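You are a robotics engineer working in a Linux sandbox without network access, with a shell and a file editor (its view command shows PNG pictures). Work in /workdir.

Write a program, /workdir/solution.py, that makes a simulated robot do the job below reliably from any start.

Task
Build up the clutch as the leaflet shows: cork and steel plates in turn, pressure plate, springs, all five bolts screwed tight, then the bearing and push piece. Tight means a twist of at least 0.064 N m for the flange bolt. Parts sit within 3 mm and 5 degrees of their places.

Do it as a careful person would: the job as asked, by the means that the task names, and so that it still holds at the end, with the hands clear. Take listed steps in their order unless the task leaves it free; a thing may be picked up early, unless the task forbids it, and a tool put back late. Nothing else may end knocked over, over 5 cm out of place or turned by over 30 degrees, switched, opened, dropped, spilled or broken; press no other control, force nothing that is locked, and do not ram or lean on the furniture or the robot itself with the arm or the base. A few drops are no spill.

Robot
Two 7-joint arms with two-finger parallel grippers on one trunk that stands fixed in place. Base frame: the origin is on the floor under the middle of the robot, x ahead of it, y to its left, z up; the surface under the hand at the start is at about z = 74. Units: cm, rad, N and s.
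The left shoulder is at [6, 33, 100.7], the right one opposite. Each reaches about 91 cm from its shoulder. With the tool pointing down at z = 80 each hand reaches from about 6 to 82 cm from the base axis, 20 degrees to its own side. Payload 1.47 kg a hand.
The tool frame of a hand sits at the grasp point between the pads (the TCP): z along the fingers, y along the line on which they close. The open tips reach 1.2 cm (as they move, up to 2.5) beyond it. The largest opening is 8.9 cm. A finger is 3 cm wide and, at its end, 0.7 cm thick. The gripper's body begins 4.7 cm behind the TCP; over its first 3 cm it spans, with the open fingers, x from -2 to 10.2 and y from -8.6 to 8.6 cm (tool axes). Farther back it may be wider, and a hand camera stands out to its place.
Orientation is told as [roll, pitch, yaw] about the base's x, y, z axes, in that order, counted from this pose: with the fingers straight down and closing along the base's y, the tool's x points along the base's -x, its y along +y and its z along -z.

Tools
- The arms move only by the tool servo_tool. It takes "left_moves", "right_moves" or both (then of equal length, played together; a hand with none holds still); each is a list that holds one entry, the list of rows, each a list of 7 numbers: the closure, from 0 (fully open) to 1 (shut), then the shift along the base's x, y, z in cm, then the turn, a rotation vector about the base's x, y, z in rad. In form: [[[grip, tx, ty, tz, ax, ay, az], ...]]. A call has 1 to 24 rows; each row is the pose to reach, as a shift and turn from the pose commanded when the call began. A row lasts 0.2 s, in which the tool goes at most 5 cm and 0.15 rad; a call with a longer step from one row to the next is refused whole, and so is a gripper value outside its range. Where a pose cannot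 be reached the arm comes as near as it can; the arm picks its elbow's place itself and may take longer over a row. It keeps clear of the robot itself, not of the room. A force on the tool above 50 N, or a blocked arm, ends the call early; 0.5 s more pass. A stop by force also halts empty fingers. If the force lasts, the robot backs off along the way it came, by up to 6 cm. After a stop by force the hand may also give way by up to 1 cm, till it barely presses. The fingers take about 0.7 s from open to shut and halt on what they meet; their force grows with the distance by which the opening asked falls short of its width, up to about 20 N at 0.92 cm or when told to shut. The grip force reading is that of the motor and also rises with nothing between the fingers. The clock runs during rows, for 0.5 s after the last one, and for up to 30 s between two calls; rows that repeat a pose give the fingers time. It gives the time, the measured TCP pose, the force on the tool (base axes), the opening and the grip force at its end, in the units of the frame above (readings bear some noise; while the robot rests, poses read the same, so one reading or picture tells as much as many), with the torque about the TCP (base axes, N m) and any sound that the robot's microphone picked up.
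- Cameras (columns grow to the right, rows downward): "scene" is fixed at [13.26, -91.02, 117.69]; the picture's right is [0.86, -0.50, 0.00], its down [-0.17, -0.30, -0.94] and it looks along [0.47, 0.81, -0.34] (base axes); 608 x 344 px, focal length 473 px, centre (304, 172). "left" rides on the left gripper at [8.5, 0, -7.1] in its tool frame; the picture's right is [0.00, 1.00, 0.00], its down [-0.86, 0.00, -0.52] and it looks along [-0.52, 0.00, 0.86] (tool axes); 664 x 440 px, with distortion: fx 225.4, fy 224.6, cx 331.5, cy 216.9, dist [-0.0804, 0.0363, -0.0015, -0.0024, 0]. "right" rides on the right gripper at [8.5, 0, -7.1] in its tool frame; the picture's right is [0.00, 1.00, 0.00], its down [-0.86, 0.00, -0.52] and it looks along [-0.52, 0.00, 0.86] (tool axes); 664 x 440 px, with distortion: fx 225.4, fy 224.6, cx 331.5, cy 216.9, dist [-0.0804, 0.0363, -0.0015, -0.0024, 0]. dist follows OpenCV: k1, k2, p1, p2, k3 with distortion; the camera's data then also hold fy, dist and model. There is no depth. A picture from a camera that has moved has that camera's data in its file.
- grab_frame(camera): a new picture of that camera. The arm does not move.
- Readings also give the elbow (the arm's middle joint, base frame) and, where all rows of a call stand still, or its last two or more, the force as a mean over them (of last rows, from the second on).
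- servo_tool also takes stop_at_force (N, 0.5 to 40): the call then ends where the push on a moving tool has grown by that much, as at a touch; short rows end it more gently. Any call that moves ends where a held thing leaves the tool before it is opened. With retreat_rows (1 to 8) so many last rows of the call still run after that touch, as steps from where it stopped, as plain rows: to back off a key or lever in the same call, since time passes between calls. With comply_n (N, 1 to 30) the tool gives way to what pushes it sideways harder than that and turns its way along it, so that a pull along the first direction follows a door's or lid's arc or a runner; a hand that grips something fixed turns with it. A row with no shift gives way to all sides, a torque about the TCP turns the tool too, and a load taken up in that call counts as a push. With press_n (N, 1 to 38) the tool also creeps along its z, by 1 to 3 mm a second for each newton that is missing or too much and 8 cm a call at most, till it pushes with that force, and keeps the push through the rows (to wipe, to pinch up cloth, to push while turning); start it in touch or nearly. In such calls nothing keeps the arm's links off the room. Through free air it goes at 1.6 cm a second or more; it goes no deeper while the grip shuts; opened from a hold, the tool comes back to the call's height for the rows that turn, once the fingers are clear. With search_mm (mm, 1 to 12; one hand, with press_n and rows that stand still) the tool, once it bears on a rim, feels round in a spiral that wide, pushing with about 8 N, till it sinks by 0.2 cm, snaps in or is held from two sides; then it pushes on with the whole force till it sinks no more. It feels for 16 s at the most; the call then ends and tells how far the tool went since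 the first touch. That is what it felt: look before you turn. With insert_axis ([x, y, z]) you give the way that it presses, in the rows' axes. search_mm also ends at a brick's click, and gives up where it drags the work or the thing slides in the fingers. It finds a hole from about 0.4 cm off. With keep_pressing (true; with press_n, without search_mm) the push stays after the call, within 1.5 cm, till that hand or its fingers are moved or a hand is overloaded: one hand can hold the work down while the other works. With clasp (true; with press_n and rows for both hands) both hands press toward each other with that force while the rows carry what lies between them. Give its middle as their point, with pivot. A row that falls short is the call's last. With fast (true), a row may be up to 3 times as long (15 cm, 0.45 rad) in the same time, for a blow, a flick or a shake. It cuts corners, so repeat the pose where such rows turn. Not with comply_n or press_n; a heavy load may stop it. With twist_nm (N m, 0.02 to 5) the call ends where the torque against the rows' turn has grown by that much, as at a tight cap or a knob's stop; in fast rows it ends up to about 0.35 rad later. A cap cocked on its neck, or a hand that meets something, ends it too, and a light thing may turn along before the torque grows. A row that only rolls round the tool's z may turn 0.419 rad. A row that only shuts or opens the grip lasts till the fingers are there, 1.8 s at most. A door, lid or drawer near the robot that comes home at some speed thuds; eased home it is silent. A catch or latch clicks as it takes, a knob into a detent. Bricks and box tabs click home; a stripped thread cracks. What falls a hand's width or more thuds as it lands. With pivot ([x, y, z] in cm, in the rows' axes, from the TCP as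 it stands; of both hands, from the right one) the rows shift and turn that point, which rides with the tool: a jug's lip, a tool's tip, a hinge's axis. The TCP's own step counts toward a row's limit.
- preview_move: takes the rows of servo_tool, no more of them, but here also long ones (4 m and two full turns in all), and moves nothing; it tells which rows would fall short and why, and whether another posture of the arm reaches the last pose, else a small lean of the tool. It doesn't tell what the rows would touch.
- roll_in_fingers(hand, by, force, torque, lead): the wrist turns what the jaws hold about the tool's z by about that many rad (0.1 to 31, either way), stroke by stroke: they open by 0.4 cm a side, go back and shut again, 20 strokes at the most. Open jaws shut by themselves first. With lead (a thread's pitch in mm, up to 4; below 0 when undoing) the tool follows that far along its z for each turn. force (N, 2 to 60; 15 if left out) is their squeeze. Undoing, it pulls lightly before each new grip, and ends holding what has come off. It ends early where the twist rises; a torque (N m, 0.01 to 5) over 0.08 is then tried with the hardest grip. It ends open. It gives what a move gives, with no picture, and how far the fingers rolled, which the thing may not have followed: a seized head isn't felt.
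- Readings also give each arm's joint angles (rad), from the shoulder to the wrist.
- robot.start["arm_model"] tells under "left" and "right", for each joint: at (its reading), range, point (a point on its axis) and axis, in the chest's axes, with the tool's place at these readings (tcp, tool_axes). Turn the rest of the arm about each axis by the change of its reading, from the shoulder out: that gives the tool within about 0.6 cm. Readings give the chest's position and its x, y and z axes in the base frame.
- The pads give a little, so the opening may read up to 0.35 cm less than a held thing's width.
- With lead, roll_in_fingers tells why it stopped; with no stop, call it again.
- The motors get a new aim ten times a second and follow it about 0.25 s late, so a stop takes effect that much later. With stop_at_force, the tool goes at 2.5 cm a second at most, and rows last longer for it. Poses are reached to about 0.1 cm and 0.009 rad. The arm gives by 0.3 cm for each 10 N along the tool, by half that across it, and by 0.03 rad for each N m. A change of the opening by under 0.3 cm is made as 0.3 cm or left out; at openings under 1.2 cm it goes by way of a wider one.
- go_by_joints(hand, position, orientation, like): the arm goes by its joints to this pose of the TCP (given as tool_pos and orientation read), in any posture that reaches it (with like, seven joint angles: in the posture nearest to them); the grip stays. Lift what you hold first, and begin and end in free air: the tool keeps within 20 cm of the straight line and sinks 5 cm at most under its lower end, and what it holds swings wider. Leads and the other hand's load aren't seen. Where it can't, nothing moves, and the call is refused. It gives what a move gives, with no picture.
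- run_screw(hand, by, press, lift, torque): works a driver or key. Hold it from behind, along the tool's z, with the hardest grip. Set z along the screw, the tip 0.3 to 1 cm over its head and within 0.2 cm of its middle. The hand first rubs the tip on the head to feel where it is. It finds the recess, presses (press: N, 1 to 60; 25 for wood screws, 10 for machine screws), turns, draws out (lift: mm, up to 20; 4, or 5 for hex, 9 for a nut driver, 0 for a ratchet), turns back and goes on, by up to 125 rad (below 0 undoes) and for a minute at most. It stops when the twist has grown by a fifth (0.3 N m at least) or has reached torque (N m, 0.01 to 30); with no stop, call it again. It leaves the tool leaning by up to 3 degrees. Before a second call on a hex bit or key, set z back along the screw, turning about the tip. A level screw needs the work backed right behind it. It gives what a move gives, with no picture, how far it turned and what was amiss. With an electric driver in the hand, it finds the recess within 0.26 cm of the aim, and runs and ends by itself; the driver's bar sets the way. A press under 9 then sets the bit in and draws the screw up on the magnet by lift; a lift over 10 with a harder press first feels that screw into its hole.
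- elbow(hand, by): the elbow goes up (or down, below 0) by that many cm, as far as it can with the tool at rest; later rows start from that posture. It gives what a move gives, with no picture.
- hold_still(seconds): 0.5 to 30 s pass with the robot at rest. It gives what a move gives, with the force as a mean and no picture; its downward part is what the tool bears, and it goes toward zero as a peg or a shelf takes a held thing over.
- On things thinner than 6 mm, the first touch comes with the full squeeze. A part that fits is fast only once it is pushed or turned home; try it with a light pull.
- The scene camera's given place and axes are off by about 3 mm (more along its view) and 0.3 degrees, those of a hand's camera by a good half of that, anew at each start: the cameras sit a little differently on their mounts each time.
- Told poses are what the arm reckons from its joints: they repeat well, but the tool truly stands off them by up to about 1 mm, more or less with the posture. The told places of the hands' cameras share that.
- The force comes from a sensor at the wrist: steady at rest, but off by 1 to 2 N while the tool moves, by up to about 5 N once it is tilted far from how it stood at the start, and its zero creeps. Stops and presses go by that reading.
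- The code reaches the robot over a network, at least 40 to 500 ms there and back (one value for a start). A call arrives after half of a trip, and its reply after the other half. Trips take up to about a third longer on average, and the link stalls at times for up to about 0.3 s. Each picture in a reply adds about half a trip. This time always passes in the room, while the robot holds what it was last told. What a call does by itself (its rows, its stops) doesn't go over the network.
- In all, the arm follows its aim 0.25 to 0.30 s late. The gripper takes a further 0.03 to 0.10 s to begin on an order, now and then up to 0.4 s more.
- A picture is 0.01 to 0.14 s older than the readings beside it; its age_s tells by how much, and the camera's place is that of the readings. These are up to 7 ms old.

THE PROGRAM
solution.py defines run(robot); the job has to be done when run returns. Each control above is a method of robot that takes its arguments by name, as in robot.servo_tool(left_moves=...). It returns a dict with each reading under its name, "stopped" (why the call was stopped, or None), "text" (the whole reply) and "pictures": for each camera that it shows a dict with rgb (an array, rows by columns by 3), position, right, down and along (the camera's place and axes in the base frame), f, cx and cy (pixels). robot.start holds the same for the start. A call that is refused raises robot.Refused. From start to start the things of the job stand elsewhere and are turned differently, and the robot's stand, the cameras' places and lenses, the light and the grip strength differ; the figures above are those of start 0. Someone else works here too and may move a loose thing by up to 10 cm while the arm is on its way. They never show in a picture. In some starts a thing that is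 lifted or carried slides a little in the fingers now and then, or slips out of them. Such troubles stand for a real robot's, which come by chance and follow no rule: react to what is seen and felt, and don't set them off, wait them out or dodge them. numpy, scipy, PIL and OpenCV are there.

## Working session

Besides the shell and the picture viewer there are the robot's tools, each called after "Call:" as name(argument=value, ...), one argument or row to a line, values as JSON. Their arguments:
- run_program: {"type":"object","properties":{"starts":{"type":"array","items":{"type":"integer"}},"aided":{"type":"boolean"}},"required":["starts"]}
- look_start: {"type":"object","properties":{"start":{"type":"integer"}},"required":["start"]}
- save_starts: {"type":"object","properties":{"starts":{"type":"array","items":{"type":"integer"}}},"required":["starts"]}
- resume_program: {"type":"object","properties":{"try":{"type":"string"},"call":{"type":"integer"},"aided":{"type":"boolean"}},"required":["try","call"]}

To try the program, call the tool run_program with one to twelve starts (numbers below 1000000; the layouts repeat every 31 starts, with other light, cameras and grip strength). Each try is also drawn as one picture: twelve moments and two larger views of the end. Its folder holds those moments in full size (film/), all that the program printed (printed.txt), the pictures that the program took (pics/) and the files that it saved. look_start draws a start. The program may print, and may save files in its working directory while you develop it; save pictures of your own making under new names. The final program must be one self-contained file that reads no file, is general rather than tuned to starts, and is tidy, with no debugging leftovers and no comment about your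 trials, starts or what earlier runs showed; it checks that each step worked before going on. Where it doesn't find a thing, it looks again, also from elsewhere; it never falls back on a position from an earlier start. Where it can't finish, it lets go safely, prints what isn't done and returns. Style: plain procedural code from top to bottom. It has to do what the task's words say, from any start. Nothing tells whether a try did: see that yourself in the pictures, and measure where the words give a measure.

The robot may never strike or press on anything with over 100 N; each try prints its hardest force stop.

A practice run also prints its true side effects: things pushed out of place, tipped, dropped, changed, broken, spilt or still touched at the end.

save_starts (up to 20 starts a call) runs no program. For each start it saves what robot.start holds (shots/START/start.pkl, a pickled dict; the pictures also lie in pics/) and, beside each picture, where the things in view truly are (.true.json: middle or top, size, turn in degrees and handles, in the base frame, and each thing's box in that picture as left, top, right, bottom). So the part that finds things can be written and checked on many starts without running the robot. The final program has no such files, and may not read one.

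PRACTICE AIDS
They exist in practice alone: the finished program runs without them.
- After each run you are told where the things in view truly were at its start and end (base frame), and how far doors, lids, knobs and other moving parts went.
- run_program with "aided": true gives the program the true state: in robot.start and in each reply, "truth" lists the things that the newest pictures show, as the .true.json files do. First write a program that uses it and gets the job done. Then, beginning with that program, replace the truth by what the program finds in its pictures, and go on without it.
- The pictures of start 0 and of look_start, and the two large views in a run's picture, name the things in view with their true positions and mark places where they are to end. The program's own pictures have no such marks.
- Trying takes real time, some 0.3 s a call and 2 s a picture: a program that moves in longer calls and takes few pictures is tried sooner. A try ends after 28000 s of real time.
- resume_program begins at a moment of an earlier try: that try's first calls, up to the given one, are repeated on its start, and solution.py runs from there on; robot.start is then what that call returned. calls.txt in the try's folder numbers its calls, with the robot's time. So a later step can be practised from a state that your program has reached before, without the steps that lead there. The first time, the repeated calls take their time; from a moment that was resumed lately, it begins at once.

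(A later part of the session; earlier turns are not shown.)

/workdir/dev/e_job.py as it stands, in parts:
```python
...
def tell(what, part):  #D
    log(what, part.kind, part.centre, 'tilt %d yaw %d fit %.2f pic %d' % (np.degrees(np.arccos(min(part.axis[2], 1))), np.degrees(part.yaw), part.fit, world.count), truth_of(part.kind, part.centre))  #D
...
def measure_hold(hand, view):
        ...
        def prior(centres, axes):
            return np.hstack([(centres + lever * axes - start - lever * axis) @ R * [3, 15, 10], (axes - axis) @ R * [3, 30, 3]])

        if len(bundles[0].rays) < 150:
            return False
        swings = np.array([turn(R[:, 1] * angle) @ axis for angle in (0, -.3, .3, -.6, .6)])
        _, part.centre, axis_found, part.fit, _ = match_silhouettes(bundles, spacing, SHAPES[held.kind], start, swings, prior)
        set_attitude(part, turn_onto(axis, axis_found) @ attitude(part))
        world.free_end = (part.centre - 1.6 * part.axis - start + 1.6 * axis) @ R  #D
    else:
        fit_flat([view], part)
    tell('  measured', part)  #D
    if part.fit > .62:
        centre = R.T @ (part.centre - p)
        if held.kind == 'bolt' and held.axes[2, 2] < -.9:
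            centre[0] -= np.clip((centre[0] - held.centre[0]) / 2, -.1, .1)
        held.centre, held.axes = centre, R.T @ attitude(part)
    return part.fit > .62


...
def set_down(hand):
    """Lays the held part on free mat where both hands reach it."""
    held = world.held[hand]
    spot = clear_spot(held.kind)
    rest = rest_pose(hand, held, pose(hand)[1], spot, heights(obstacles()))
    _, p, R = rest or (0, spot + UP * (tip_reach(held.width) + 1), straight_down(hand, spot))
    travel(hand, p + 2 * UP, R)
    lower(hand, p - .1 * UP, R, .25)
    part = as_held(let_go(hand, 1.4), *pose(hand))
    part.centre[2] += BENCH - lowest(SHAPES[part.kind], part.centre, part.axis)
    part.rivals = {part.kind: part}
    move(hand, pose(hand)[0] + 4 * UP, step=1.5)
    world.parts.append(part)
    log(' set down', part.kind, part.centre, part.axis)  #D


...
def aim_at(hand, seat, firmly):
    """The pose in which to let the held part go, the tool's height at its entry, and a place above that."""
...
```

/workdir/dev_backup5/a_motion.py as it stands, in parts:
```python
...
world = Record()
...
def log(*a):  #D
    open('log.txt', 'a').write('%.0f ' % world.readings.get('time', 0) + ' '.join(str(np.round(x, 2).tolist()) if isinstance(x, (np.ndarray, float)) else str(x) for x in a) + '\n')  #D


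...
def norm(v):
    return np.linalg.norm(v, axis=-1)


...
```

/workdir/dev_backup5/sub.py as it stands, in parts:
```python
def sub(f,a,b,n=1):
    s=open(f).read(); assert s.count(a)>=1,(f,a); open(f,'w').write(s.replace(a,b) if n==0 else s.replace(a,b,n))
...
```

```bash
cd /workdir/dev; cat a_motion.py b_views.py
```

```text
import pickle, sys, zlib  #D
from functools import lru_cache
from itertools import combinations, product
from types import SimpleNamespace as Record

import cv2
import numpy as np
from scipy.ndimage import gaussian_filter1d
from scipy.optimize import least_squares, linear_sum_assignment
from scipy.spatial.transform import Rotation

# Lengths are in cm, angles in rad, forces in N.
PI = np.pi
UP = np.array([0., 0., 1.])
POINTING_DOWN = np.diag([-1., 1., -1.])
SIDE = {'left': 1, 'right': -1}
OTHER = {'left': 'right', 'right': 'left'}
WIDEST = 8.88
CAMERA_AT = np.array([8.5, 0., -7.1])
CAMERA_LOOKS = np.array([-.52, 0., .854])

world = Record()
LIMIT, CRASHES = 3600, [0]  #D
def log(*a):  #D
    open('log.txt', 'a').write('%.0f ' % world.readings.get('time', 0) + ' '.join(str(np.round(x, 2).tolist()) if isinstance(x, (np.ndarray, float)) else str(x) for x in a) + '\n')  #D


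class Setback(Exception):
    """A step has not worked out; the job looks again and has another go."""


# ---------------------------------------------------------------- geometry

def norm(v):
    return np.linalg.norm(v, axis=-1)


def unit(v):
    return v / np.maximum(norm(v), 1e-9)[..., None]


def turn(vector):
    return cv2.Rodrigues(np.asarray(vector, float))[0]


def turn_z(angle):
    return turn(UP * angle)


def turn_vector(R):
    return Rotation.from_matrix(R).as_rotvec()


def angle_between(R, Q):
    return np.arccos(np.clip(((R * Q).sum() - 1) / 2, -1, 1))


def turn_onto(a, b):
    """The shortest turn that takes direction a to direction b."""
    across = np.cross(a, b)
    return turn(unit(across) * np.arctan2(norm(across), a @ b) if norm(across) > 1e-9 else [PI * (a @ b < 0), 0, 0])


def polar(angle, radius=1.):
    return np.stack([radius * np.cos(angle), radius * np.sin(angle), 0. * angle], -1)


def heading(v):
    return np.arctan2(v[..., 1], v[..., 0])


def wrap(angle, period=2 * PI):
    return (angle + period / 2) % period - period / 2


def level(v):
    return v * [1, 1, 0]


def frame(x, z):
    """Axes (as columns) with the given z and with x as near to the given one as can be."""
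    z = unit(np.asarray(z, float))
    y = unit(np.cross(z, x))
    return np.stack([np.cross(y, z), y, z], -1)


# ---------------------------------------------------------------- arms

def call(control, **arguments):
    reply = getattr(world.robot, control)(**arguments)
    world.readings.update(reply)
    if reply.get('stopped'): log('   stopped:', reply['stopped'][:100])  #D
    if 'heard' in reply['text']: log('   HEARD', [l for l in reply['text'].split('\n') if 'heard' in l])  #D
    return reply


def pose(hand):
    angles = world.readings[hand + '_orientation']
    return world.readings[hand + '_tool_pos'] - world.offset[hand], Rotation.from_euler('xyz', angles).as_matrix() @ POINTING_DOWN


def gap(hand):
    return world.readings[hand + '_finger_gap']


def closure_for(opening):
    return float(np.clip(1 - opening / WIDEST, 0, 1))


def joints(hand):
    return np.array(world.readings[hand + '_joint angles'])


def tip_reach(opening):
    """How far the finger tips stand beyond the TCP."""
    return np.interp(opening, [0, 1.8, 3.6, 5.3, 7, 8.9], [2.48, 2.54, 2.48, 2.28, 1.9, 1.26])


def shoulder(hand):
    return np.array(world.arms[hand]['point'][0]) + world.chest


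def straight_down(hand, place):
    """Tool axes that point down, with the camera on the side away from the shoulder."""
    return turn_z(heading(place - shoulder(hand)) + PI) @ POINTING_DOWN


def forward_kinematics(hand, q):
    arm = world.arms[hand]
    R, shift, points, axes = np.eye(3), world.chest, [], []
    for point, axis, angle in zip(arm['point'], arm['axis'], q - arm['at']):
        points.append(R @ point + shift)
        axes.append(R @ axis)
        step = turn(axes[-1] * angle)
        R, shift = step @ R, step @ (shift - points[-1]) + points[-1]
    return R @ arm['tcp'] + shift, R @ np.transpose(arm['tool_axes']), np.array(points), np.array(axes)


def posture(hand, p, R):
    """Elbow-up joint angles for a tool pose, or None where the arm does not reach it with ease."""
    if norm(p - 20 * R[:, 2] - shoulder(hand)) > 73:
        return None
    q = np.array([-SIDE[hand] * heading(p - shoulder(hand)), .4, 0, 1.6, 0, 1.2, 0])
    _, Q, _, axes = forward_kinematics(hand, q)
    rest = Q.T @ R
    q[6] = np.arctan2(rest[1, 0] - rest[0, 1], rest[0, 0] + rest[1, 1]) * np.sign(axes[6] @ Q[:, 2])
    share = np.array([1, 1, .1, 1, 1, 1, 1])
    for _ in range(30):
        x, Q, points, axes = forward_kinematics(hand, q)
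        error = np.r_[(p - x) / 30, turn_vector(R @ Q.T)]
        if norm(error) < 1e-3:
            low, high = np.transpose(world.arms[hand]['range'])
            margin = np.array([.1, .1, .1, .6, .1, .1, .3])
            return q if (q > low + margin).all() and (q < high - np.minimum(margin, .3)).all() else None
        J = np.vstack([np.cross(axes, x - points).T / 30, axes.T]) * share
        step = J.T @ np.linalg.solve(J @ J.T + 1e-4 * np.eye(6), error) * share
        q = q + step * min(1, .4 / max(abs(step).max(), 1e-9))
        q[6] = wrap(q[6])
    return None


def follow(hand, poses, **options):
    """Plays a list of tool poses, one a row or more if it is far, in as few calls as the limits allow."""
    longest = 3 if options.get('fast') else 1
    while True:
        (p0, R0), rows = pose(hand), []
        p, R = p0, R0
        while poses and len(rows) < 24 and angle_between(R, R0) < 2.6:
            shift, swing = poses[0][0] - p, turn_vector(poses[0][1] @ R.T)
            count = np.ceil(max(norm(shift) / 4.8, norm(swing) / .135, 1e-6) / longest)
            p, R, poses = p + shift / count, turn(swing / count) @ R, poses[int(count == 1):]
            rows.append([world.closure[hand], *map(float, p - p0), *map(float, turn_vector(R @ R0.T))])
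        reply = call('servo_tool', **{hand + '_moves': [rows]}, **options)
        if reply['stopped'] or not poses or norm(pose(hand)[0] - p) > 3 or angle_between(pose(hand)[1], R) > .3:
            return reply


def move(hand, p=None, R=None, opening=None, step=4., rest=0, **options):
    """A straight move of the tool, with the fingers going to an opening on the way."""
    p0, R0 = pose(hand)
    shift = np.zeros(3) if p is None else p - p0
    swing = np.zeros(3) if R is None else turn_vector(R @ R0.T)
    if opening is not None:
        world.closure[hand] = closure_for(opening)
    count = int(max(1, np.ceil(norm(shift) / step), np.ceil(norm(swing) / .13)))
    shares = [*np.linspace(0, 1, count + 1)[1:], *[1.] * rest]
    return follow(hand, [(p0 + s * shift, turn(s * swing) @ R0) for s in shares], **options)


def settle(hand, p, R, within=.05):
    """Works off what the arm has left of a move."""
    for _ in range(4):
        p0, R0 = pose(hand)
        swing = turn_vector(R @ R0.T)
        if norm(p - p0) < within and norm(swing) < .008:
            break
        gain = 1 if norm(p - p0) > .3 else .65
        move(hand, p0 + gain * (p - p0), turn(gain * swing) @ R0)


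def go_by_joints(hand, p, R):
    angles = Rotation.from_matrix(R @ POINTING_DOWN).as_euler('xyz')
    q = posture(hand, p, R)
    try:
        call('go_by_joints', hand=hand, position=p.tolist(), orientation=angles.tolist(),
             like=(joints(hand) if q is None else q).tolist())
    except world.robot.Refused:
        log('   REFUSED go_by_joints', hand, p)  #D
        return False
    return True


def swing_path(hand, p, R, pace):
    """Tool poses on a straight line to p, turning as the joints would, so that the wrist does not wind up."""
    (p0, R0), q0, q1 = pose(hand), joints(hand), posture(hand, p, R)
    if q1 is None:
        raise Setback('a place is out of reach')
    shares = np.linspace(0, 1, 25)
    turns = [R0, *(forward_kinematics(hand, q0 + s * (q1 - q0))[1] for s in shares[1:-1]), R]
    if angle_between(R0, R) < .5 and abs(q1[6] - q0[6]) < 2:
        turns = [turn(s * turn_vector(R @ R0.T)) @ R0 for s in shares]
    steps = [turn_vector(b @ a.T) for a, b in zip(turns, turns[1:])]
    count = int(np.ceil(max(norm(p - p0) / 3.3, 24 * norm(np.array(steps)).max() / .115) / pace)) + 1
    path = []
    for s in np.linspace(0, 1, count + 1)[1:]:
        s = (s + s * s * (3 - 2 * s)) / 2
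        k = min(int(24 * s), 23)
        path.append((p0 + s * (p - p0), turn((24 * s - k) * steps[k]) @ turns[k]))
    return path


# ---------------------------------------------------------------- pictures

# Each material's log(R/G) and log(B/G) against the bench mat's, and their spreads.
MATERIALS = {'mat': (0, 0, .065, .065), 'grey': (.29, .1, .085, .11), 'blue': (-.15, .6, .17, .16),
             'wood': (.56, -.24, .12, .09), 'red': (1., .08, .22, .13)}

# The hand as boxes in tool axes: x from and to, y from and to, z from and to.
# A finger's y counts from its pad and its z from its tip.
FINGER_BOXES = [(-1.5, 1.5, 0, .7, -4.7, 0), (-.95, .95, .7, 1.35, -4.7, -1.3), (-1., 1., 0, 2.6, -6.5, -3.6)]


def corners(box):
    return np.array([[x, y, z] for x in box[:2] for y in box[2:4] for z in box[4:]], float)


def on_finger(points, sign, opening):
    return (points + [0, opening / 2, tip_reach(opening)]) * [1, sign, 1]


def aim(view, correction):
    """Places a view's camera: where it is told to be, plus a shift and a turn in its own axes."""
    told = np.array([view.told[axis] for axis in ('right', 'down', 'along')]).T
    view.origin = view.told['position'] - world.offset[view.hand] + told @ correction[:3]
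    view.axes = told @ turn(correction[3:])


def project(view, points):
    local = (points - view.origin) @ view.axes
    x, y = (local[..., k] / np.maximum(local[..., 2], .5) for k in (0, 1))
    k1, k2, p1, p2, k3 = view.told['dist']
    r = np.minimum(x * x + y * y, 4)
    gain = 1 + r * (k1 + r * (k2 + r * k3))
    u = view.told['f'] * (x * gain + 2 * p1 * x * y + p2 * (r + 2 * x * x)) + view.told['cx']
    v = view.told['fy'] * (y * gain + p1 * (r + 2 * y * y) + 2 * p2 * x * y) + view.told['cy']
    return np.stack([u, np.where(local[..., 2] > .5, v, -999)], -1)


def sample(image, pixels):
    """The image's values at the pixels; zero outside of it."""
    grid = pixels.reshape(-1, pixels.shape[-2], 2).astype(np.float32)
    values = cv2.remap(image, grid, None, cv2.INTER_LINEAR)
    return values.reshape(*pixels.shape[:-1], *image.shape[2:]).astype(np.float32)


def paint_hull(view, mask, points):
    pixels = project(view, points[(points - view.origin) @ view.axes[:, 2] > .5]).clip(-20000, 20000)
    if len(pixels):
        cv2.fillConvexPoly(mask, cv2.convexHull(np.round(pixels * 8).astype(np.int32)), 1, shift=3)


def make_view(hand, picture, tool, opening):
    """A picture with its camera, the pixels that the hand leaves free, and each material's share of every pixel."""
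    view = Record(hand=hand, rgb=picture['rgb'], told={k: v for k, v in picture.items() if k != 'rgb'}, tool=tool)
    aim(view, world.correction[hand])
    hidden = np.zeros(view.rgb.shape[:2], np.uint8)
    hidden[364:] = 1
    for box in FINGER_BOXES:
        for sign in (-1, 1):
            paint_hull(view, hidden, on_finger(corners(box), sign, opening) @ tool[1].T + tool[0])
    view.free = 1 - cv2.dilate(hidden, np.ones((5, 5), np.uint8))
    rgb = cv2.GaussianBlur(view.rgb.astype(np.float32), (0, 0), .8) + 4
    red, blue, light = np.log(rgb[..., 0] / rgb[..., 1]), np.log(rgb[..., 2] / rgb[..., 1]), rgb.mean(2)
    greenish = (red < -.15) & (blue < .08) & (view.free > 0)
    if greenish.sum() > 3000:
        world.mat_colour[hand] = [np.median(x[greenish]) for x in (red, blue, light)]
    red0, blue0, light0 = world.mat_colour[hand]
    noise = (1.5 / light) ** 2
    odds = {name: np.exp(-.5 * np.minimum((red - red0 - a) ** 2 / (sa * sa + noise) + (blue - blue0 - b) ** 2 / (sb * sb + noise), 80))
            for name, (a, b, sa, sb) in MATERIALS.items()}
    total = sum(odds.values())
    view.share = {name: (255 * odd / total).astype(np.uint8) for name, odd in odds.items()}
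    view.share['dark'] = (cv2.add(view.share['grey'], view.share['mat']) * np.clip(3 - 2 * light / light0, 0, 1)).astype(np.uint8)
    r, g, b = np.moveaxis(rgb / np.exp([red0 + MATERIALS['grey'][0], 0, blue0 + MATERIALS['grey'][1]], dtype=np.float32), -1, 0)
    view.crimson = (255 * np.clip(np.minimum(r - g, r - 2 * g + b) / (r + g + 30), 0, 1)).astype(np.uint8)
    return view
```

```bash
cd /workdir/dev; cat sub.py; cat > /tmp/e1.py <<'E'
import sys; sys.path.insert(0,'/workdir/dev')
from sub import *
sub(J, """        world.free_end = (part.centre - 1.6 * part.axis - start + 1.6 * axis) @ R  #D
""", """        if held.kind == 'spring' and by_top and norm(part.centre - start - 1.6 * (part.axis - axis)) < .5:
            tell('  as expected', part)  #D
            return True
""")
sub(J, "if held.kind == 'bolt' and held.axes[2, 2] < -.9:", "if held.kind == 'bolt' and held.axes[2, 2] < -.9:")
sub(J, """    held = world.held[hand]
    for _ in range(3):
        R = aim_at(hand, seat, False)[1]""", """    held = world.held[hand]
    for _ in range(1 if held.kind == 'spring' else 3):
        R = aim_at(hand, seat, False)[1]""")
E
python /tmp/e1.py; cat t46.py
```

```text
def sub(f,a,b,n=1):
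    s=open(f).read(); assert s.count(a)>=1,(f,a); open(f,'w').write(s.replace(a,b) if n==0 else s.replace(a,b,n))
def between(f,a,b,new):
    s=open(f).read(); i=s.index(a); j=s.index(b,i+1) if b else len(s); open(f,'w').write(s[:i]+new+s[j:])
A,B,C,D,J='a_motion.py','b_views.py','c_find.py','d_plan.py','e_job.py'
from t45 import *
import dv,multiprocessing as mp
cv2.setNumThreads(1)
def one(x):
    run,step,n,c,t=x; L=[]; dv.log=lambda *a:None; dv.tell=lambda w,p:L.append(p)
    hand,v=restore(run,step,n); h=world.held[hand]
    if h.axes[2,2]>-.7: return None
    R=v.tool[1]; b=as_held(h,*v.tool); measure_hold(hand,v); a=L[-1]
    tl=lambda p:np.degrees(np.arccos(min(abs(p.axis[2]),1)))
    return run[1:3]+'/'+run[9:],n,t,np.degrees(np.arccos(min(-h.axes[2,2],1))),tl(b),tl(a),(b.centre-c)@R,(a.centre-c)@R,a.fit,world.free_end
X=[x for p in ('018*','021*','022*') for x in cases(p,'spring')]
with mp.Pool(2) as pool: O=[o for o in pool.map(one,X) if o]
pickle.dump(O,open('/tmp/o46.pkl','wb'))
ok=[o for o in O if o[2]<4 and o[4]<1]
print(len(O),len(ok)); print('exp rms',np.sqrt(np.mean([o[6]**2 for o in ok],0)),'meas mean',np.mean([o[7] for o in ok],0),'rms',np.sqrt(np.mean([o[7]**2 for o in ok],0)),'tilt',np.percentile([o[5] for o in ok],[50,90,100]),'end',np.percentile([norm(o[9]) for o in ok],[50,75,90,97,100]),'fit',np.percentile([o[8] for o in ok],[0,10,50]))
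for o in O:
    if o[2]>8 and (o[4]<1 or o[0][:2]=='22'): print(o[0],o[1],'true',o[2],'exp %d meas %d'%(o[4],o[5]),o[6],o[7],'%.2f'%o[8],o[9])
```

```bash
cd /workdir; grep -c ' drag' runs/022_start*/log.txt; grep -h SETBACK runs/022_start*/log.txt | cut -d' ' -f2- | sort | uniq -c | sort -rn; grep -n -B3 -A1 'grip on the steel failed' runs/022_start13/log.txt | cut -c1-220 | head -60
```

```text
runs/022_start13/log.txt:0
runs/022_start14/log.txt:2
runs/022_start15/log.txt:0
runs/022_start18/log.txt:0
runs/022_start19/log.txt:0
runs/022_start20/log.txt:0
runs/022_start22/log.txt:0
runs/022_start25/log.txt:0
runs/022_start26/log.txt:0
runs/022_start27/log.txt:0
runs/022_start28/log.txt:8
runs/022_start29/log.txt:0
      9 SETBACK the spring does not go in
      5 SETBACK the bolt is not where it was
      4 SETBACK the grip on the steel failed
      4 SETBACK the grip on the bolt failed
      3 SETBACK the grip on the spring failed
      2 SETBACK the push piece was not taken over
      2 SETBACK the bearing is not where it was
      1 SETBACK the steel slipped out
      1 SETBACK the spring is held askew
      1 SETBACK the cork slipped out
      1 SETBACK the bolt slipped out
      1 SETBACK the bolt is not in its seat
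      1 SETBACK the bolt has moved
      1 SETBACK the bearing slipped out
71-269  grip right fit lean 0.00 cost 0.8 open 2.9 rise 0.38 [73.04, -50.56, 77.98]
72-275    stopped: stopped in row 9 (right hand): the force on the tool changed by as much as was asked; the commanded 
73-277  shut short -0.06 gap 0.0 of 1.6 [0.01, -0.02, -0.72] [-0.7, -0.1, 0.6]
74:279 SETBACK the grip on the steel failed
75-290    contorted right [1.23, 0.18, -1.07, 2.31, 0.25, 0.0, -0.01] [0.02, 0.2, -0.02, 2.18, -1.34, 0.01, 1.34]
--
111-401  grip right fit lean 0.00 cost 0.8 open 2.9 rise 0.42 [74.76, -47.72, 77.98]
112-405    stopped: stopped in row 9 (right hand): the force on the tool changed by as much as was asked; the commanded 
113-408  shut short -0.05 gap 0.0 of 1.6 [0.08, 0.02, 0.01] [-0.7, 0.6, 4.1]
114:412 SETBACK the grip on the steel failed
115-425    contorted right [1.31, 0.36, -1.05, 2.16, 0.46, 0.09, -0.04] [0.17, 0.27, -0.02, 2.09, -1.18, 0.11, 1.29]
--
123-484  grip right fit lean 0.00 cost 0.9 open 2.9 rise 0.44 [75.71, -48.4, 77.98]
124-489    stopped: stopped in row 10 (right hand): the force on the tool changed by as much as was asked; the commanded
125-492  shut short -0.08 gap 0.0 of 1.6 [0.04, -0.05, 0.05] [-0.4, 1.1, 4.4]
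126:495 SETBACK the grip on the steel failed
127-507    contorted right [1.84, 0.15, -1.68, 2.42, -0.26, -0.0, 0.48] [0.08, 0.11, -0.01, 2.28, -1.41, 0.05, 1.46]
--
132-552  grip right fit lean 0.00 cost 0.7 open 2.9 rise 0.34 [74.47, -52.83, 77.98]
133-558    stopped: stopped in row 10 (right hand): the force on the tool changed by as much as was asked; the commanded
134-560  shut short -0.07 gap 0.0 of 1.6 [0.09, 0.02, -0.42] [-1.5, 0.7, 3.1]
135:563 SETBACK the grip on the steel failed
136-577    contorted right [1.1, 0.29, -0.92, 2.17, 0.45, 0.07, -0.15] [0.07, 0.27, -0.02, 2.11, -1.1, 0.04, 1.14]
```

```bash
cd /workdir; sed -n 30,150p runs/022_start13/log.txt | grep -v contorted | cut -c1-200
```

```text
136  grip right fit lean 0.00 cost 0.0 open 2.9 rise 0.00 [57.59, -30.73, 77.57]
145  shut short 0.0 gap 1.6 of 1.6 [-0.04, 0.04, -0.05] [-0.4, 0.0, 0.1]
147   expected steel [57.1, -35.84, 78.98] tilt 0 yaw 5 fit 1.00 pic 22 TRUTH [0.3, 0.24, 0.02] yaw -81 tilt 0
147   measured steel [57.4, -35.52, 79.0] tilt 0 yaw 8 fit 0.86 pic 22 TRUTH [-0.0, -0.08, -0.0] yaw -81 tilt 0
150   expected steel [56.56, -15.01, 84.16] tilt 0 yaw 29 fit 1.00 pic 23 TRUTH [-0.06, 0.01, 0.04] yaw -60 tilt 0
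150   measured steel [56.56, -14.92, 84.16] tilt 0 yaw 29 fit 0.86 pic 23 TRUTH [-0.06, -0.08, 0.04] yaw -60 tilt 0
150   posts [0, 1, 3, 4] [-0.01, -0.02, 0.0]
150  seat right [54.98, -10.51, 83.24] entry 82.86 lean 0.01 q7 0.1
156    stopped: stopped in row 8 (right hand): the force on the tool changed by as much as was asked; the commanded 
156   lowered [-0.02, -0.03, 0.01]
160  rim steel [56.81, -15.17, 80.66] tilt 2 yaw 0 fit 0.46 pic 24 TRUTH [-0.31, 0.27, -2.26] yaw -60 tilt 0
160   brown 0.0
160 == STEP 2 cork
160 TRY cork [71.58, 20.05, 75.51] 0
168  hover cork [71.49, 20.02, 75.47] tilt 0 yaw -12 fit 0.87 pic 25 TRUTH [0.01, -0.02, 0.03] yaw -12 tilt 0
168  grip left fit lean 0.00 cost 0.0 open 3.1 rise 0.00 [71.3, 25.47, 77.52]
172  shut short 0.0 gap 1.96 of 1.8 [0.04, 0.04, -0.08] [0.0, -0.1, 0.6]
174   expected cork [71.47, 20.05, 78.94] tilt 0 yaw -12 fit 1.00 pic 26 TRUTH [-0.07, 0.05, 0.06] yaw -13 tilt 0
174   measured cork [71.42, 20.13, 78.95] tilt 0 yaw -12 fit 0.74 pic 26 TRUTH [-0.02, -0.03, 0.05] yaw -13 tilt 0
178   expected cork [56.54, -14.93, 84.32] tilt 0 yaw 0 fit 1.00 pic 27 TRUTH [-0.04, -0.07, 0.08] yaw 0 tilt 0
178   measured cork [56.52, -14.95, 84.32] tilt 0 yaw 0 fit 0.78 pic 27 TRUTH [-0.02, -0.05, 0.08] yaw 0 tilt 0
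178   posts [0, 1, 3, 4] [-0.05, 0.01, 0.0]
178  seat left [55.21, -9.66, 83.22] entry 82.85 lean 0.00 q7 0.9
183   lowered [0.07, -0.03, -0.01]
188  rim cork [56.58, -15.06, 80.81] tilt 4 yaw 0 fit 0.45 pic 28 TRUTH [-0.08, 0.06, -2.21] yaw 0 tilt 0
188   brown 0.58
188 == STEP 3 steel
188 TRY steel [55.69, -51.74, 75.5] 0
195  hover steel [55.64, -51.71, 75.49] tilt 0 yaw -1 fit 0.83 pic 29 TRUTH [-0.04, -0.09, 0.01] yaw -62 tilt 0
195  grip right fit lean 0.00 cost 0.0 open 2.9 rise 0.00 [56.17, -46.64, 77.57]
202  shut short 0.0 gap 1.6 of 1.6 [-0.02, 0.01, 0.04] [-0.3, 0.0, -0.1]
203    stopped: stopped in row 5 (right hand): the held thing left the tool; the commanded pose is now the measured 
203 SETBACK the steel slipped out
243 SURVEY pic 41 pla[72, -34] ste[56, -52] ste[78, -51] cor[56, 20] cor[72, 4] spr[53, -23] spr[79, -48] spr[46, 0] spr[78, -17] spr[81, 14] bol[33, -22] bol[43, -18] bea[64, 16] bol[69, -7] bol[69, 
243 TRY steel [78.17, -50.87, 75.44] 0
257    REFUSED go_by_joints right [73.08, -50.51, 100.93]
261    fell short right [73.08, -50.51, 79.43] [71.16, -50.27, 100.73] [-0.09, 1.04, -0.78, 0.43, 0.67, 1.78, -1.9]
269  hover steel [78.13, -50.91, 75.48] tilt 0 yaw -2 fit 0.85 pic 42 TRUTH [-0.03, -0.09, 0.02] yaw -32 tilt 0
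269  grip right fit lean 0.00 cost 0.8 open 2.9 rise 0.38 [73.04, -50.56, 77.98]
275    stopped: stopped in row 9 (right hand): the force on the tool changed by as much as was asked; the commanded 
277  shut short -0.06 gap 0.0 of 1.6 [0.01, -0.02, -0.72] [-0.7, -0.1, 0.6]
279 SETBACK the grip on the steel failed
316 SURVEY pic 54 pla[72, -34] ste[56, -52] ste[79, -51] cor[56, 20] cor[72, 4] spr[80, -48] spr[53, -23] spr[82, 14] spr[78, -17] spr[46, 0] bol[69, -7] bol[43, -18] bea[64, 16] bol[33, -22] bol[69, 
316 TRY steel [55.61, -51.54, 75.51] 1
332  hover steel [55.58, -51.53, 75.48] tilt 0 yaw -2 fit 0.83 pic 55 TRUTH [0.02, -0.07, 0.02] yaw -63 tilt 0
332  grip right fit lean 0.00 cost 0.0 open 2.9 rise 0.00 [55.05, -56.61, 77.56]
337  shut short 0.0 gap 1.6 of 1.6 [-0.02, -0.03, 0.02] [-0.2, 0.2, -0.1]
339   expected steel [55.59, -51.53, 78.96] tilt 0 yaw -2 fit 1.00 pic 56 TRUTH [0.01, 0.03, 0.04] yaw -63 tilt 0
339   measured steel [55.56, -51.44, 79.03] tilt 0 yaw -2 fit 0.85 pic 56 TRUTH [0.04, -0.06, -0.03] yaw -63 tilt 0
343   expected steel [56.56, -14.89, 84.13] tilt 0 yaw 59 fit 1.00 pic 57 TRUTH [0.24, 0.09, -0.23] yaw -2 tilt 2
343   measured steel [56.8, -14.72, 83.87] tilt 2 yaw 58 fit 0.88 pic 57 TRUTH [0.0, -0.08, 0.03] yaw -2 tilt 2
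343   posts [0, 1, 2, 3] [-0.03, -0.01, 0.0]
343  seat right [60.8, -17.91, 83.3] entry 82.89 lean 0.04 q7 -0.8
350   lowered [0.07, 0.02, -0.0]
355  rim steel [56.32, -14.87, 80.45] tilt 4 yaw 1 fit 0.44 pic 58 TRUTH [0.18, -0.13, -1.65] yaw 0 tilt 0
355   brown 0.0
355 == STEP 4 cork
355 TRY cork [71.68, 3.99, 75.52] 0
359    REFUSED go_by_joints left [71.49, 9.44, 101.05]
364    fell short left [71.49, 9.44, 79.55] [70.0, 10.76, 100.86] [0.47, 0.98, -0.43, 0.48, 0.3, 1.7, 0.22]
370  hover cork [71.62, 3.97, 75.51] tilt 0 yaw 5 fit 0.88 pic 59 TRUTH [0.08, -0.07, -0.01] yaw -40 tilt 0
370  grip left fit lean 0.00 cost 0.0 open 3.1 rise 0.00 [71.44, 9.42, 77.56]
379  shut short 0.0 gap 2.0 of 1.8 [0.0, 0.03, -0.0] [0.1, 0.3, 0.9]
381   expected cork [71.63, 4.01, 79.03] tilt 0 yaw 5 fit 1.00 pic 60 TRUTH [-0.13, -0.01, 0.07] yaw -41 tilt 0
381   measured cork [71.48, 4.03, 79.06] tilt 0 yaw 3 fit 0.86 pic 60 TRUTH [0.02, -0.03, 0.04] yaw -41 tilt 0
384   expected cork [56.57, -14.98, 84.09] tilt 0 yaw -45 fit 1.00 pic 61 TRUTH [-0.07, -0.02, 0.01] yaw -90 tilt 0
384   measured cork [56.51, -14.91, 84.05] tilt 0 yaw -45 fit 0.88 pic 61 TRUTH [-0.01, -0.09, 0.05] yaw -90 tilt 0
384   posts [0, 2, 3, 4] [-0.04, 0.01, 0.0]
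384  seat left [60.64, -11.38, 83.22] entry 82.99 lean 0.00 q7 -0.1
389   lowered [0.02, 0.0, -0.15]
393  rim cork [56.69, -14.5, 80.8] tilt 2 yaw 4 fit 0.52 pic 62 TRUTH [-0.19, -0.5, -1.7] yaw -90 tilt 0
393   brown 0.77
393 == STEP 5 steel
393 TRY steel [78.91, -50.66, 75.5] 1
401  hover steel [78.88, -50.72, 75.46] tilt 0 yaw 2 fit 0.83 pic 63 TRUTH [-0.08, 0.02, 0.04] yaw -27 tilt 0
401  grip right fit lean 0.00 cost 0.8 open 2.9 rise 0.42 [74.76, -47.72, 77.98]
405    stopped: stopped in row 9 (right hand): the force on the tool changed by as much as was asked; the commanded 
408  shut short -0.05 gap 0.0 of 1.6 [0.08, 0.02, 0.01] [-0.7, 0.6, 4.1]
412 SETBACK the grip on the steel failed
451 SURVEY pic 75 pla[72, -34] ste[80, -51] cor[56, 20] spr[53, -23] spr[46, 0] spr[80, -48] spr[78, -17] spr[82, 14] bol[43, -18] bol[33, -22] bea[64, 16] bol[69, -7] pus[47, -19] bol[69, -19] bol[69
451 TRY steel [80.08, -51.12, 75.46] 2
467    REFUSED go_by_joints right [75.95, -48.12, 101.05]
474    fell short right [75.95, -48.12, 79.43] [72.43, -47.93, 101.07] [-0.1, 1.05, -0.51, 0.34, 0.36, 1.76, 1.62]
484  hover steel [80.03, -51.1, 75.45] tilt 0 yaw 6 fit 0.87 pic 76 TRUTH [-0.03, -0.1, 0.05] yaw -24 tilt 0
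484  grip right fit lean 0.00 cost 0.9 open 2.9 rise 0.44 [75.71, -48.4, 77.98]
489    stopped: stopped in row 10 (right hand): the force on the tool changed by as much as was asked; the commanded
492  shut short -0.08 gap 0.0 of 1.6 [0.04, -0.05, 0.05] [-0.4, 1.1, 4.4]
495 SETBACK the grip on the steel failed
535 SURVEY pic 88 pla[72, -34] ste[79, -50] cor[56, 20] spr[80, -48] spr[53, -23] spr[46, 0] spr[78, -17] spr[82, 14] bea[64, 16] bol[43, -18] bol[69, -7] bol[33, -22] pus[47, -19] bol[69, -15] bol[69
535 TRY steel [78.75, -50.15, 75.49] 3
552  hover steel [78.8, -50.13, 75.54] tilt 0 yaw 7 fit 0.91 pic 89 TRUTH [-0.1, -0.07, -0.04] yaw -22 tilt 0
552  grip right fit lean 0.00 cost 0.7 open 2.9 rise 0.34 [74.47, -52.83, 77.98]
558    stopped: stopped in row 10 (right hand): the force on the tool changed by as much as was asked; the commanded
560  shut short -0.07 gap 0.0 of 1.6 [0.09, 0.02, -0.42] [-1.5, 0.7, 3.1]
563 SETBACK the grip on the steel failed
602 SURVEY pic 101 pla[72, -34] ste[77, -51] cor[56, 20] spr[53, -23] spr[82, 14] spr[78, -17] spr[46, 0] spr[79, -50] bol[69, -7] bol[33, -22] bea[64, 16] bol[43, -18] pus[47, -19] bol[69, -15] bol[6
602 TRY steel [77.07, -50.94, 75.5] 3
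624  hover steel [77.07, -50.91, 75.46] tilt 0 yaw 10 fit 0.85 pic 102 TRUTH [-0.07, -0.09, 0.04] yaw -20 tilt 0
624  grip right fit lean 0.00 cost 0.0 open 2.9 rise 0.00 [72.27, -49.17, 77.55]
631  shut short 0.0 gap 1.55 of 1.6 [0.03, 0.03, -0.04] [-0.5, 0.1, 0.3]
633   expected steel [77.08, -50.9, 79.03] tilt 0 yaw 10 fit 1.00 pic 103 TRUTH [-0.08, -0.1, -0.03] yaw -20 tilt 0
633   measured steel [77.09, -50.92, 79.0] tilt 0 yaw 10 fit 0.84 pic 103 TRUTH [-0.09, -0.08, 0.0] yaw -20 tilt 0
637   expected steel [56.56, -14.9, 84.13] tilt 0 yaw 29 fit 1.00 pic 104 TRUTH [0.04, -0.1, 0.07] yaw 0 tilt 0
637   measured steel [56.62, -14.9, 84.16] tilt 0 yaw 29 fit 0.89 pic 104 TRUTH [-0.02, -0.1, 0.04] yaw 0 tilt 0
637   posts [0, 1, 3, 4] [-0.01, 0.04, 0.0]
637  seat right [51.39, -14.85, 83.24] entry 82.88 lean 0.01 q7 1.8
640    stopped: stopped in row 8 (right hand): the force on the tool changed by as much as was asked; the commanded 
640   lowered [0.01, -0.04, -0.0]
```

```bash
cd /workdir/dev; export OMP_NUM_THREADS=1; cat z.py | head -30; python z.py 022_start13 78 -51 75.5 11 42 63 76 102
```

```text
"""z.py RUN x y z half pic... : crops round a place (rgb and colour classes)"""
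from dv import *
import sys
run=sys.argv[1]; c=np.array(list(map(float,sys.argv[2:5]))); half=float(sys.argv[5]); view=replay(run,0); ims=[]
col='-c' in sys.argv
for n in [a for a in sys.argv[6:] if a!='-c']:
    a,b=(n.split('-')*2)[:2]
    for k in range(int(a),int(b)+1):
        v=view(k); uv=project(v,c)
        if not(20<uv[0]<644 and 10<uv[1]<360) or (a!=b and norm(c-v.origin)>42): continue
        im=crop(v,v.rgb,c,half,240); im=np.clip(im*(110/max(im.mean(),40)),0,255).astype(np.uint8); cv2.putText(im,str(k),(3,16),0,.6,(255,255,0),2); ims.append(im)
        if col: ims.append(crop(v,colours(v),c,half,240))
save('a',grid(ims[:24],6 if len(ims)>4 else len(ims)))
```

View /workdir/view/a.png

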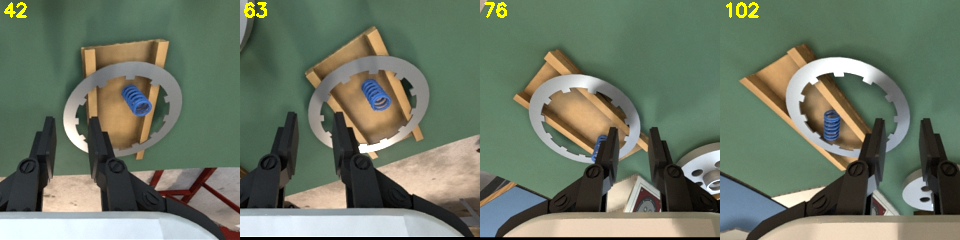

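```bash
cd /workdir; cat > dev/t47.py <<'E'
import glob,re,sys
for f in sorted(glob.glob('/workdir/runs/0[12][0-9]_start*/log.txt')):
    L=open(f).read().split('\n'); kind=None
    for i,l in enumerate(L):
        m=re.search(r'hover (\w+)',l)
        if m: kind=m.group(1)
        m=re.search(r' grip (\w+) (\w+) lean ([\d.]+) cost ([\d.]+) open ([\d.]+) rise ([\d.]+)',l)
        if m and float(m.group(6))>.1:
            s=next((x for x in L[i+1:i+4] if 'shut' in x),''); nx=[x for x in L[i+1:i+6] if 'SETBACK' in x]
            print(f.split('/')[3],kind,m.group(2),'lean',m.group(3),'rise',m.group(6),s[s.find('shut'):][:60],'FAIL '+nx[0][12:] if nx else '')
E
python dev/t47.py | sort -k2,3 | cut -c1-170
```

```text
021_start21 bearing fit lean 0.20 rise 0.22 shut short 0.0 gap 2.52 of 2.5 [-0.0, -0.02, -0.06] [0.4, 0. 
021_start4 bearing fit lean 0.00 rise 0.22 shut short 0.0 gap 2.53 of 2.5 [0.03, 0.08, 0.02] [-0.1, 0.2 
022_start19 bearing rough lean 0.30 rise 0.41 shut short 0.0 gap 2.52 of 2.8 [0.01, -0.1, 0.21] [-0.6, 0.0 FAIL the bearing slipped out
022_start18 bolt fit lean 0.80 rise 0.16 shut short 0.0 gap 1.36 of 1.2 [-0.02, 0.02, 0.02] [0.0, -0. 
022_start19 bolt fit lean 0.80 rise 0.15 shut short 0.0 gap 1.23 of 1.2 [0.03, 0.08, -0.01] [-0.6, -2 
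021_start23 bolt pass lean 0.00 rise 0.16 shut short 0.0 gap 0.56 of 0.6 [-0.02, 0.03, 0.03] [0.7, 0.1 
021_start23 bolt pass lean 0.20 rise 0.13 shut short 0.61 gap 1.6 of 0.6 [0.01, 0.06, 0.61] [0.1, 0.0, FAIL  the grip on the bolt failed
022_start22 bolt pass lean 0.10 rise 0.16 shut short 0.0 gap 0.56 of 0.6 [0.0, 0.01, -0.06] [-0.4, -0. 
022_start27 bolt pass lean 0.00 rise 0.15 shut short 0.0 gap 0.57 of 0.6 [0.02, -0.05, -0.03] [-0.1, 0 
022_start28 bolt pass lean 0.00 rise 0.14 shut short 0.28 gap 0.0 of 0.6 [-0.02, 0.02, 0.28] [0.5, 0.5 FAIL  the grip on the bolt failed
022_start28 bolt pass lean 0.00 rise 0.15 shut short 0.23 gap 0.0 of 0.6 [-0.03, 0.0, 0.23] [0.2, 0.4, FAIL  the grip on the bolt failed
021_start10 bolt rough lean 0.00 rise 0.39 shut short 0.0 gap 1.77 of 1.8 [-0.06, 0.0, -0.06] [-0.9, -0 
021_start21 bolt rough lean 0.20 rise 0.59 shut short 0.0 gap 0.57 of 1.8 [-0.0, -0.01, -0.01] [0.5, 0. 
021_start24 bolt rough lean 0.00 rise 0.36 shut short 0.48 gap 3.08 of 1.9 [0.04, -0.01, 0.48] [0.6, 0. FAIL  the grip on the bolt failed
021_start24 bolt rough lean 0.30 rise 0.55 shut short 0.0 gap 1.71 of 1.8 [-0.01, -0.02, -0.06] [0.4, - 
021_start4 bolt rough lean 0.00 rise 0.32 shut short 0.0 gap 1.76 of 1.8 [0.0, -0.08, 0.02] [0.4, 0.0, 
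021_start7 bolt rough lean 0.00 rise 0.39 shut short 0.0 gap 1.77 of 1.8 [-0.01, 0.01, -0.04] [-0.1, - 
021_start7 bolt rough lean 0.20 rise 0.48 shut short 0.0 gap 1.71 of 1.8 [-0.05, 0.06, -0.0] [-0.2, -0 
022_start14 bolt rough lean 0.10 rise 0.26 shut short 0.0 gap 1.68 of 2.3 [0.03, 0.01, 0.07] [-0.3, -0. 
022_start14 bolt rough lean 0.10 rise 0.39 shut short 0.0 gap 1.76 of 1.8 [-0.05, -0.01, -0.03] [0.3, - 
022_start14 bolt rough lean 0.40 rise 0.18 shut short 0.0 gap 0.0 of 2.4 [0.06, 0.01, 0.56] [-1.5, 1.2, FAIL  the grip on the bolt failed
022_start15 bolt rough lean 0.00 rise 0.43 shut short 0.0 gap 1.73 of 1.8 [-0.04, -0.01, -0.01] [0.1, 0 
022_start18 bolt rough lean 0.00 rise 0.17 shut short 0.0 gap 1.76 of 1.8 [0.03, 0.01, -0.04] [0.0, 0.0 
022_start18 bolt rough lean 0.40 rise 0.38 shut short 0.0 gap 1.73 of 1.8 [-0.03, -0.02, 0.01] [0.3, 0. 
022_start19 bolt rough lean 0.00 rise 0.38 shut short 0.0 gap 1.72 of 1.8 [-0.02, -0.02, 0.01] [-0.9, - 
022_start20 bolt rough lean 0.00 rise 0.49 shut short 0.0 gap 1.71 of 1.8 [0.02, 0.05, -0.1] [-0.1, 0.5 
022_start20 bolt rough lean 0.10 rise 0.34 shut short 0.0 gap 2.32 of 2.4 [0.0, -0.03, 0.0] [-0.2, 0.4, 
022_start26 bolt rough lean 0.00 rise 0.40 shut short 0.0 gap 1.77 of 1.8 [0.0, 0.07, -0.01] [1.0, 0.7, 
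022_start28 bolt rough lean 0.00 rise 0.36 shut short 0.0 gap 1.76 of 1.8 [-0.05, 0.04, -0.02] [0.8, -0 
022_start28 bolt rough lean 0.50 rise 0.40 shut short 0.0 gap 0.0 of 1.8 [0.15, 0.01, 0.55] [-1.7, -0.2 FAIL  the grip on the bolt failed
022_start13 cork fit lean 0.00 rise 0.37 shut short -0.08 gap 2.0 of 1.8 [0.08, 0.07, -0.12] [-1.1, - 
022_start15 cork fit lean 0.00 rise 0.36 shut short -0.4 gap 1.98 of 1.8 [0.02, -0.04, -0.41] [-0.7,  
022_start15 cork fit lean 0.00 rise 0.41 shut short -0.08 gap 1.92 of 1.8 [0.11, 0.0, -0.14] [1.1, 0. 
022_start19 cork fit lean 0.00 rise 0.42 shut short -0.4 gap 2.0 of 1.8 [0.05, -0.04, -0.44] [-1.0, 0 
022_start20 cork fit lean 0.00 rise 0.44 shut short -0.4 gap 1.45 of 1.8 [0.05, -0.01, -0.45] [-1.6,  
022_start22 cork fit lean 0.00 rise 0.39 shut short -0.14 gap 2.04 of 1.8 [0.14, 0.0, -0.18] [-0.5, - 
022_start25 cork fit lean 0.00 rise 0.36 shut short -0.17 gap 1.95 of 1.8 [0.07, -0.0, -0.13] [-1.6,  
022_start28 cork fit lean 0.00 rise 0.38 shut short -0.08 gap 2.0 of 1.8 [0.04, 0.06, -0.05] [-0.2, - 
022_start28 cork fit lean 0.00 rise 0.40 shut short -0.08 gap 2.0 of 1.8 [0.17, -0.04, -0.09] [-0.5,  
022_start28 cork fit lean 0.00 rise 0.40 shut short -0.08 gap 2.05 of 1.8 [0.19, -0.07, -0.17] [-1.0, 
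022_start29 cork fit lean 0.00 rise 0.43 shut short -0.17 gap 1.87 of 1.8 [0.07, 0.02, -0.18] [0.5, - 
022_start27 spring fit lean 0.95 rise 0.34 shut short 0.31 gap 2.79 of 1.5 [0.08, -0.06, 0.29] [0.1, 0. FAIL the grip on the spring failed
022_start28 spring fit lean 0.95 rise 0.21 shut short 0.0 gap 1.43 of 1.5 [-0.01, 0.03, -0.01] [-0.4, 0 
022_start29 spring fit lean 1.10 rise 0.28 shut short 0.0 gap 1.43 of 1.5 [0.02, 0.01, 0.02] [0.1, 0.6, 
021_start7 spring rough lean 0.00 rise 0.25 shut short 0.0 gap 1.57 of 2.9 [-0.07, 0.0, 0.06] [-0.4, 0.1 
022_start25 spring rough lean 0.00 rise 0.33 shut short 0.0 gap 3.43 of 3.5 [-0.0, 0.04, -0.04] [-0.8, -0 
022_start28 spring rough lean 0.00 rise 0.32 shut short 0.0 gap 1.43 of 1.5 [-0.05, -0.03, -0.01] [0.6, 0 
022_start28 spring rough lean 0.00 rise 0.45 shut short 0.0 gap 0.0 of 3.4 [0.26, 0.08, 0.64] [0.0, -0.3, FAIL the grip on the spring failed
022_start28 spring rough lean 0.00 rise 0.53 shut short 0.0 gap 0.0 of 3.4 [0.29, -0.13, 0.73] [-0.1, 0.9 FAIL the grip on the spring failed
022_start13 steel fit lean 0.00 rise 0.34 shut short -0.07 gap 0.0 of 1.6 [0.09, 0.02, -0.42] [-1.5, 0 FAIL the grip on the steel failed
022_start13 steel fit lean 0.00 rise 0.38 shut short -0.06 gap 0.0 of 1.6 [0.01, -0.02, -0.72] [-0.7,  FAIL the grip on the steel failed
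022_start13 steel fit lean 0.00 rise 0.42 shut short -0.05 gap 0.0 of 1.6 [0.08, 0.02, 0.01] [-0.7, 0. FAIL the grip on the steel failed
022_start13 steel fit lean 0.00 rise 0.44 shut short -0.08 gap 0.0 of 1.6 [0.04, -0.05, 0.05] [-0.4, 1 FAIL the grip on the steel failed
```

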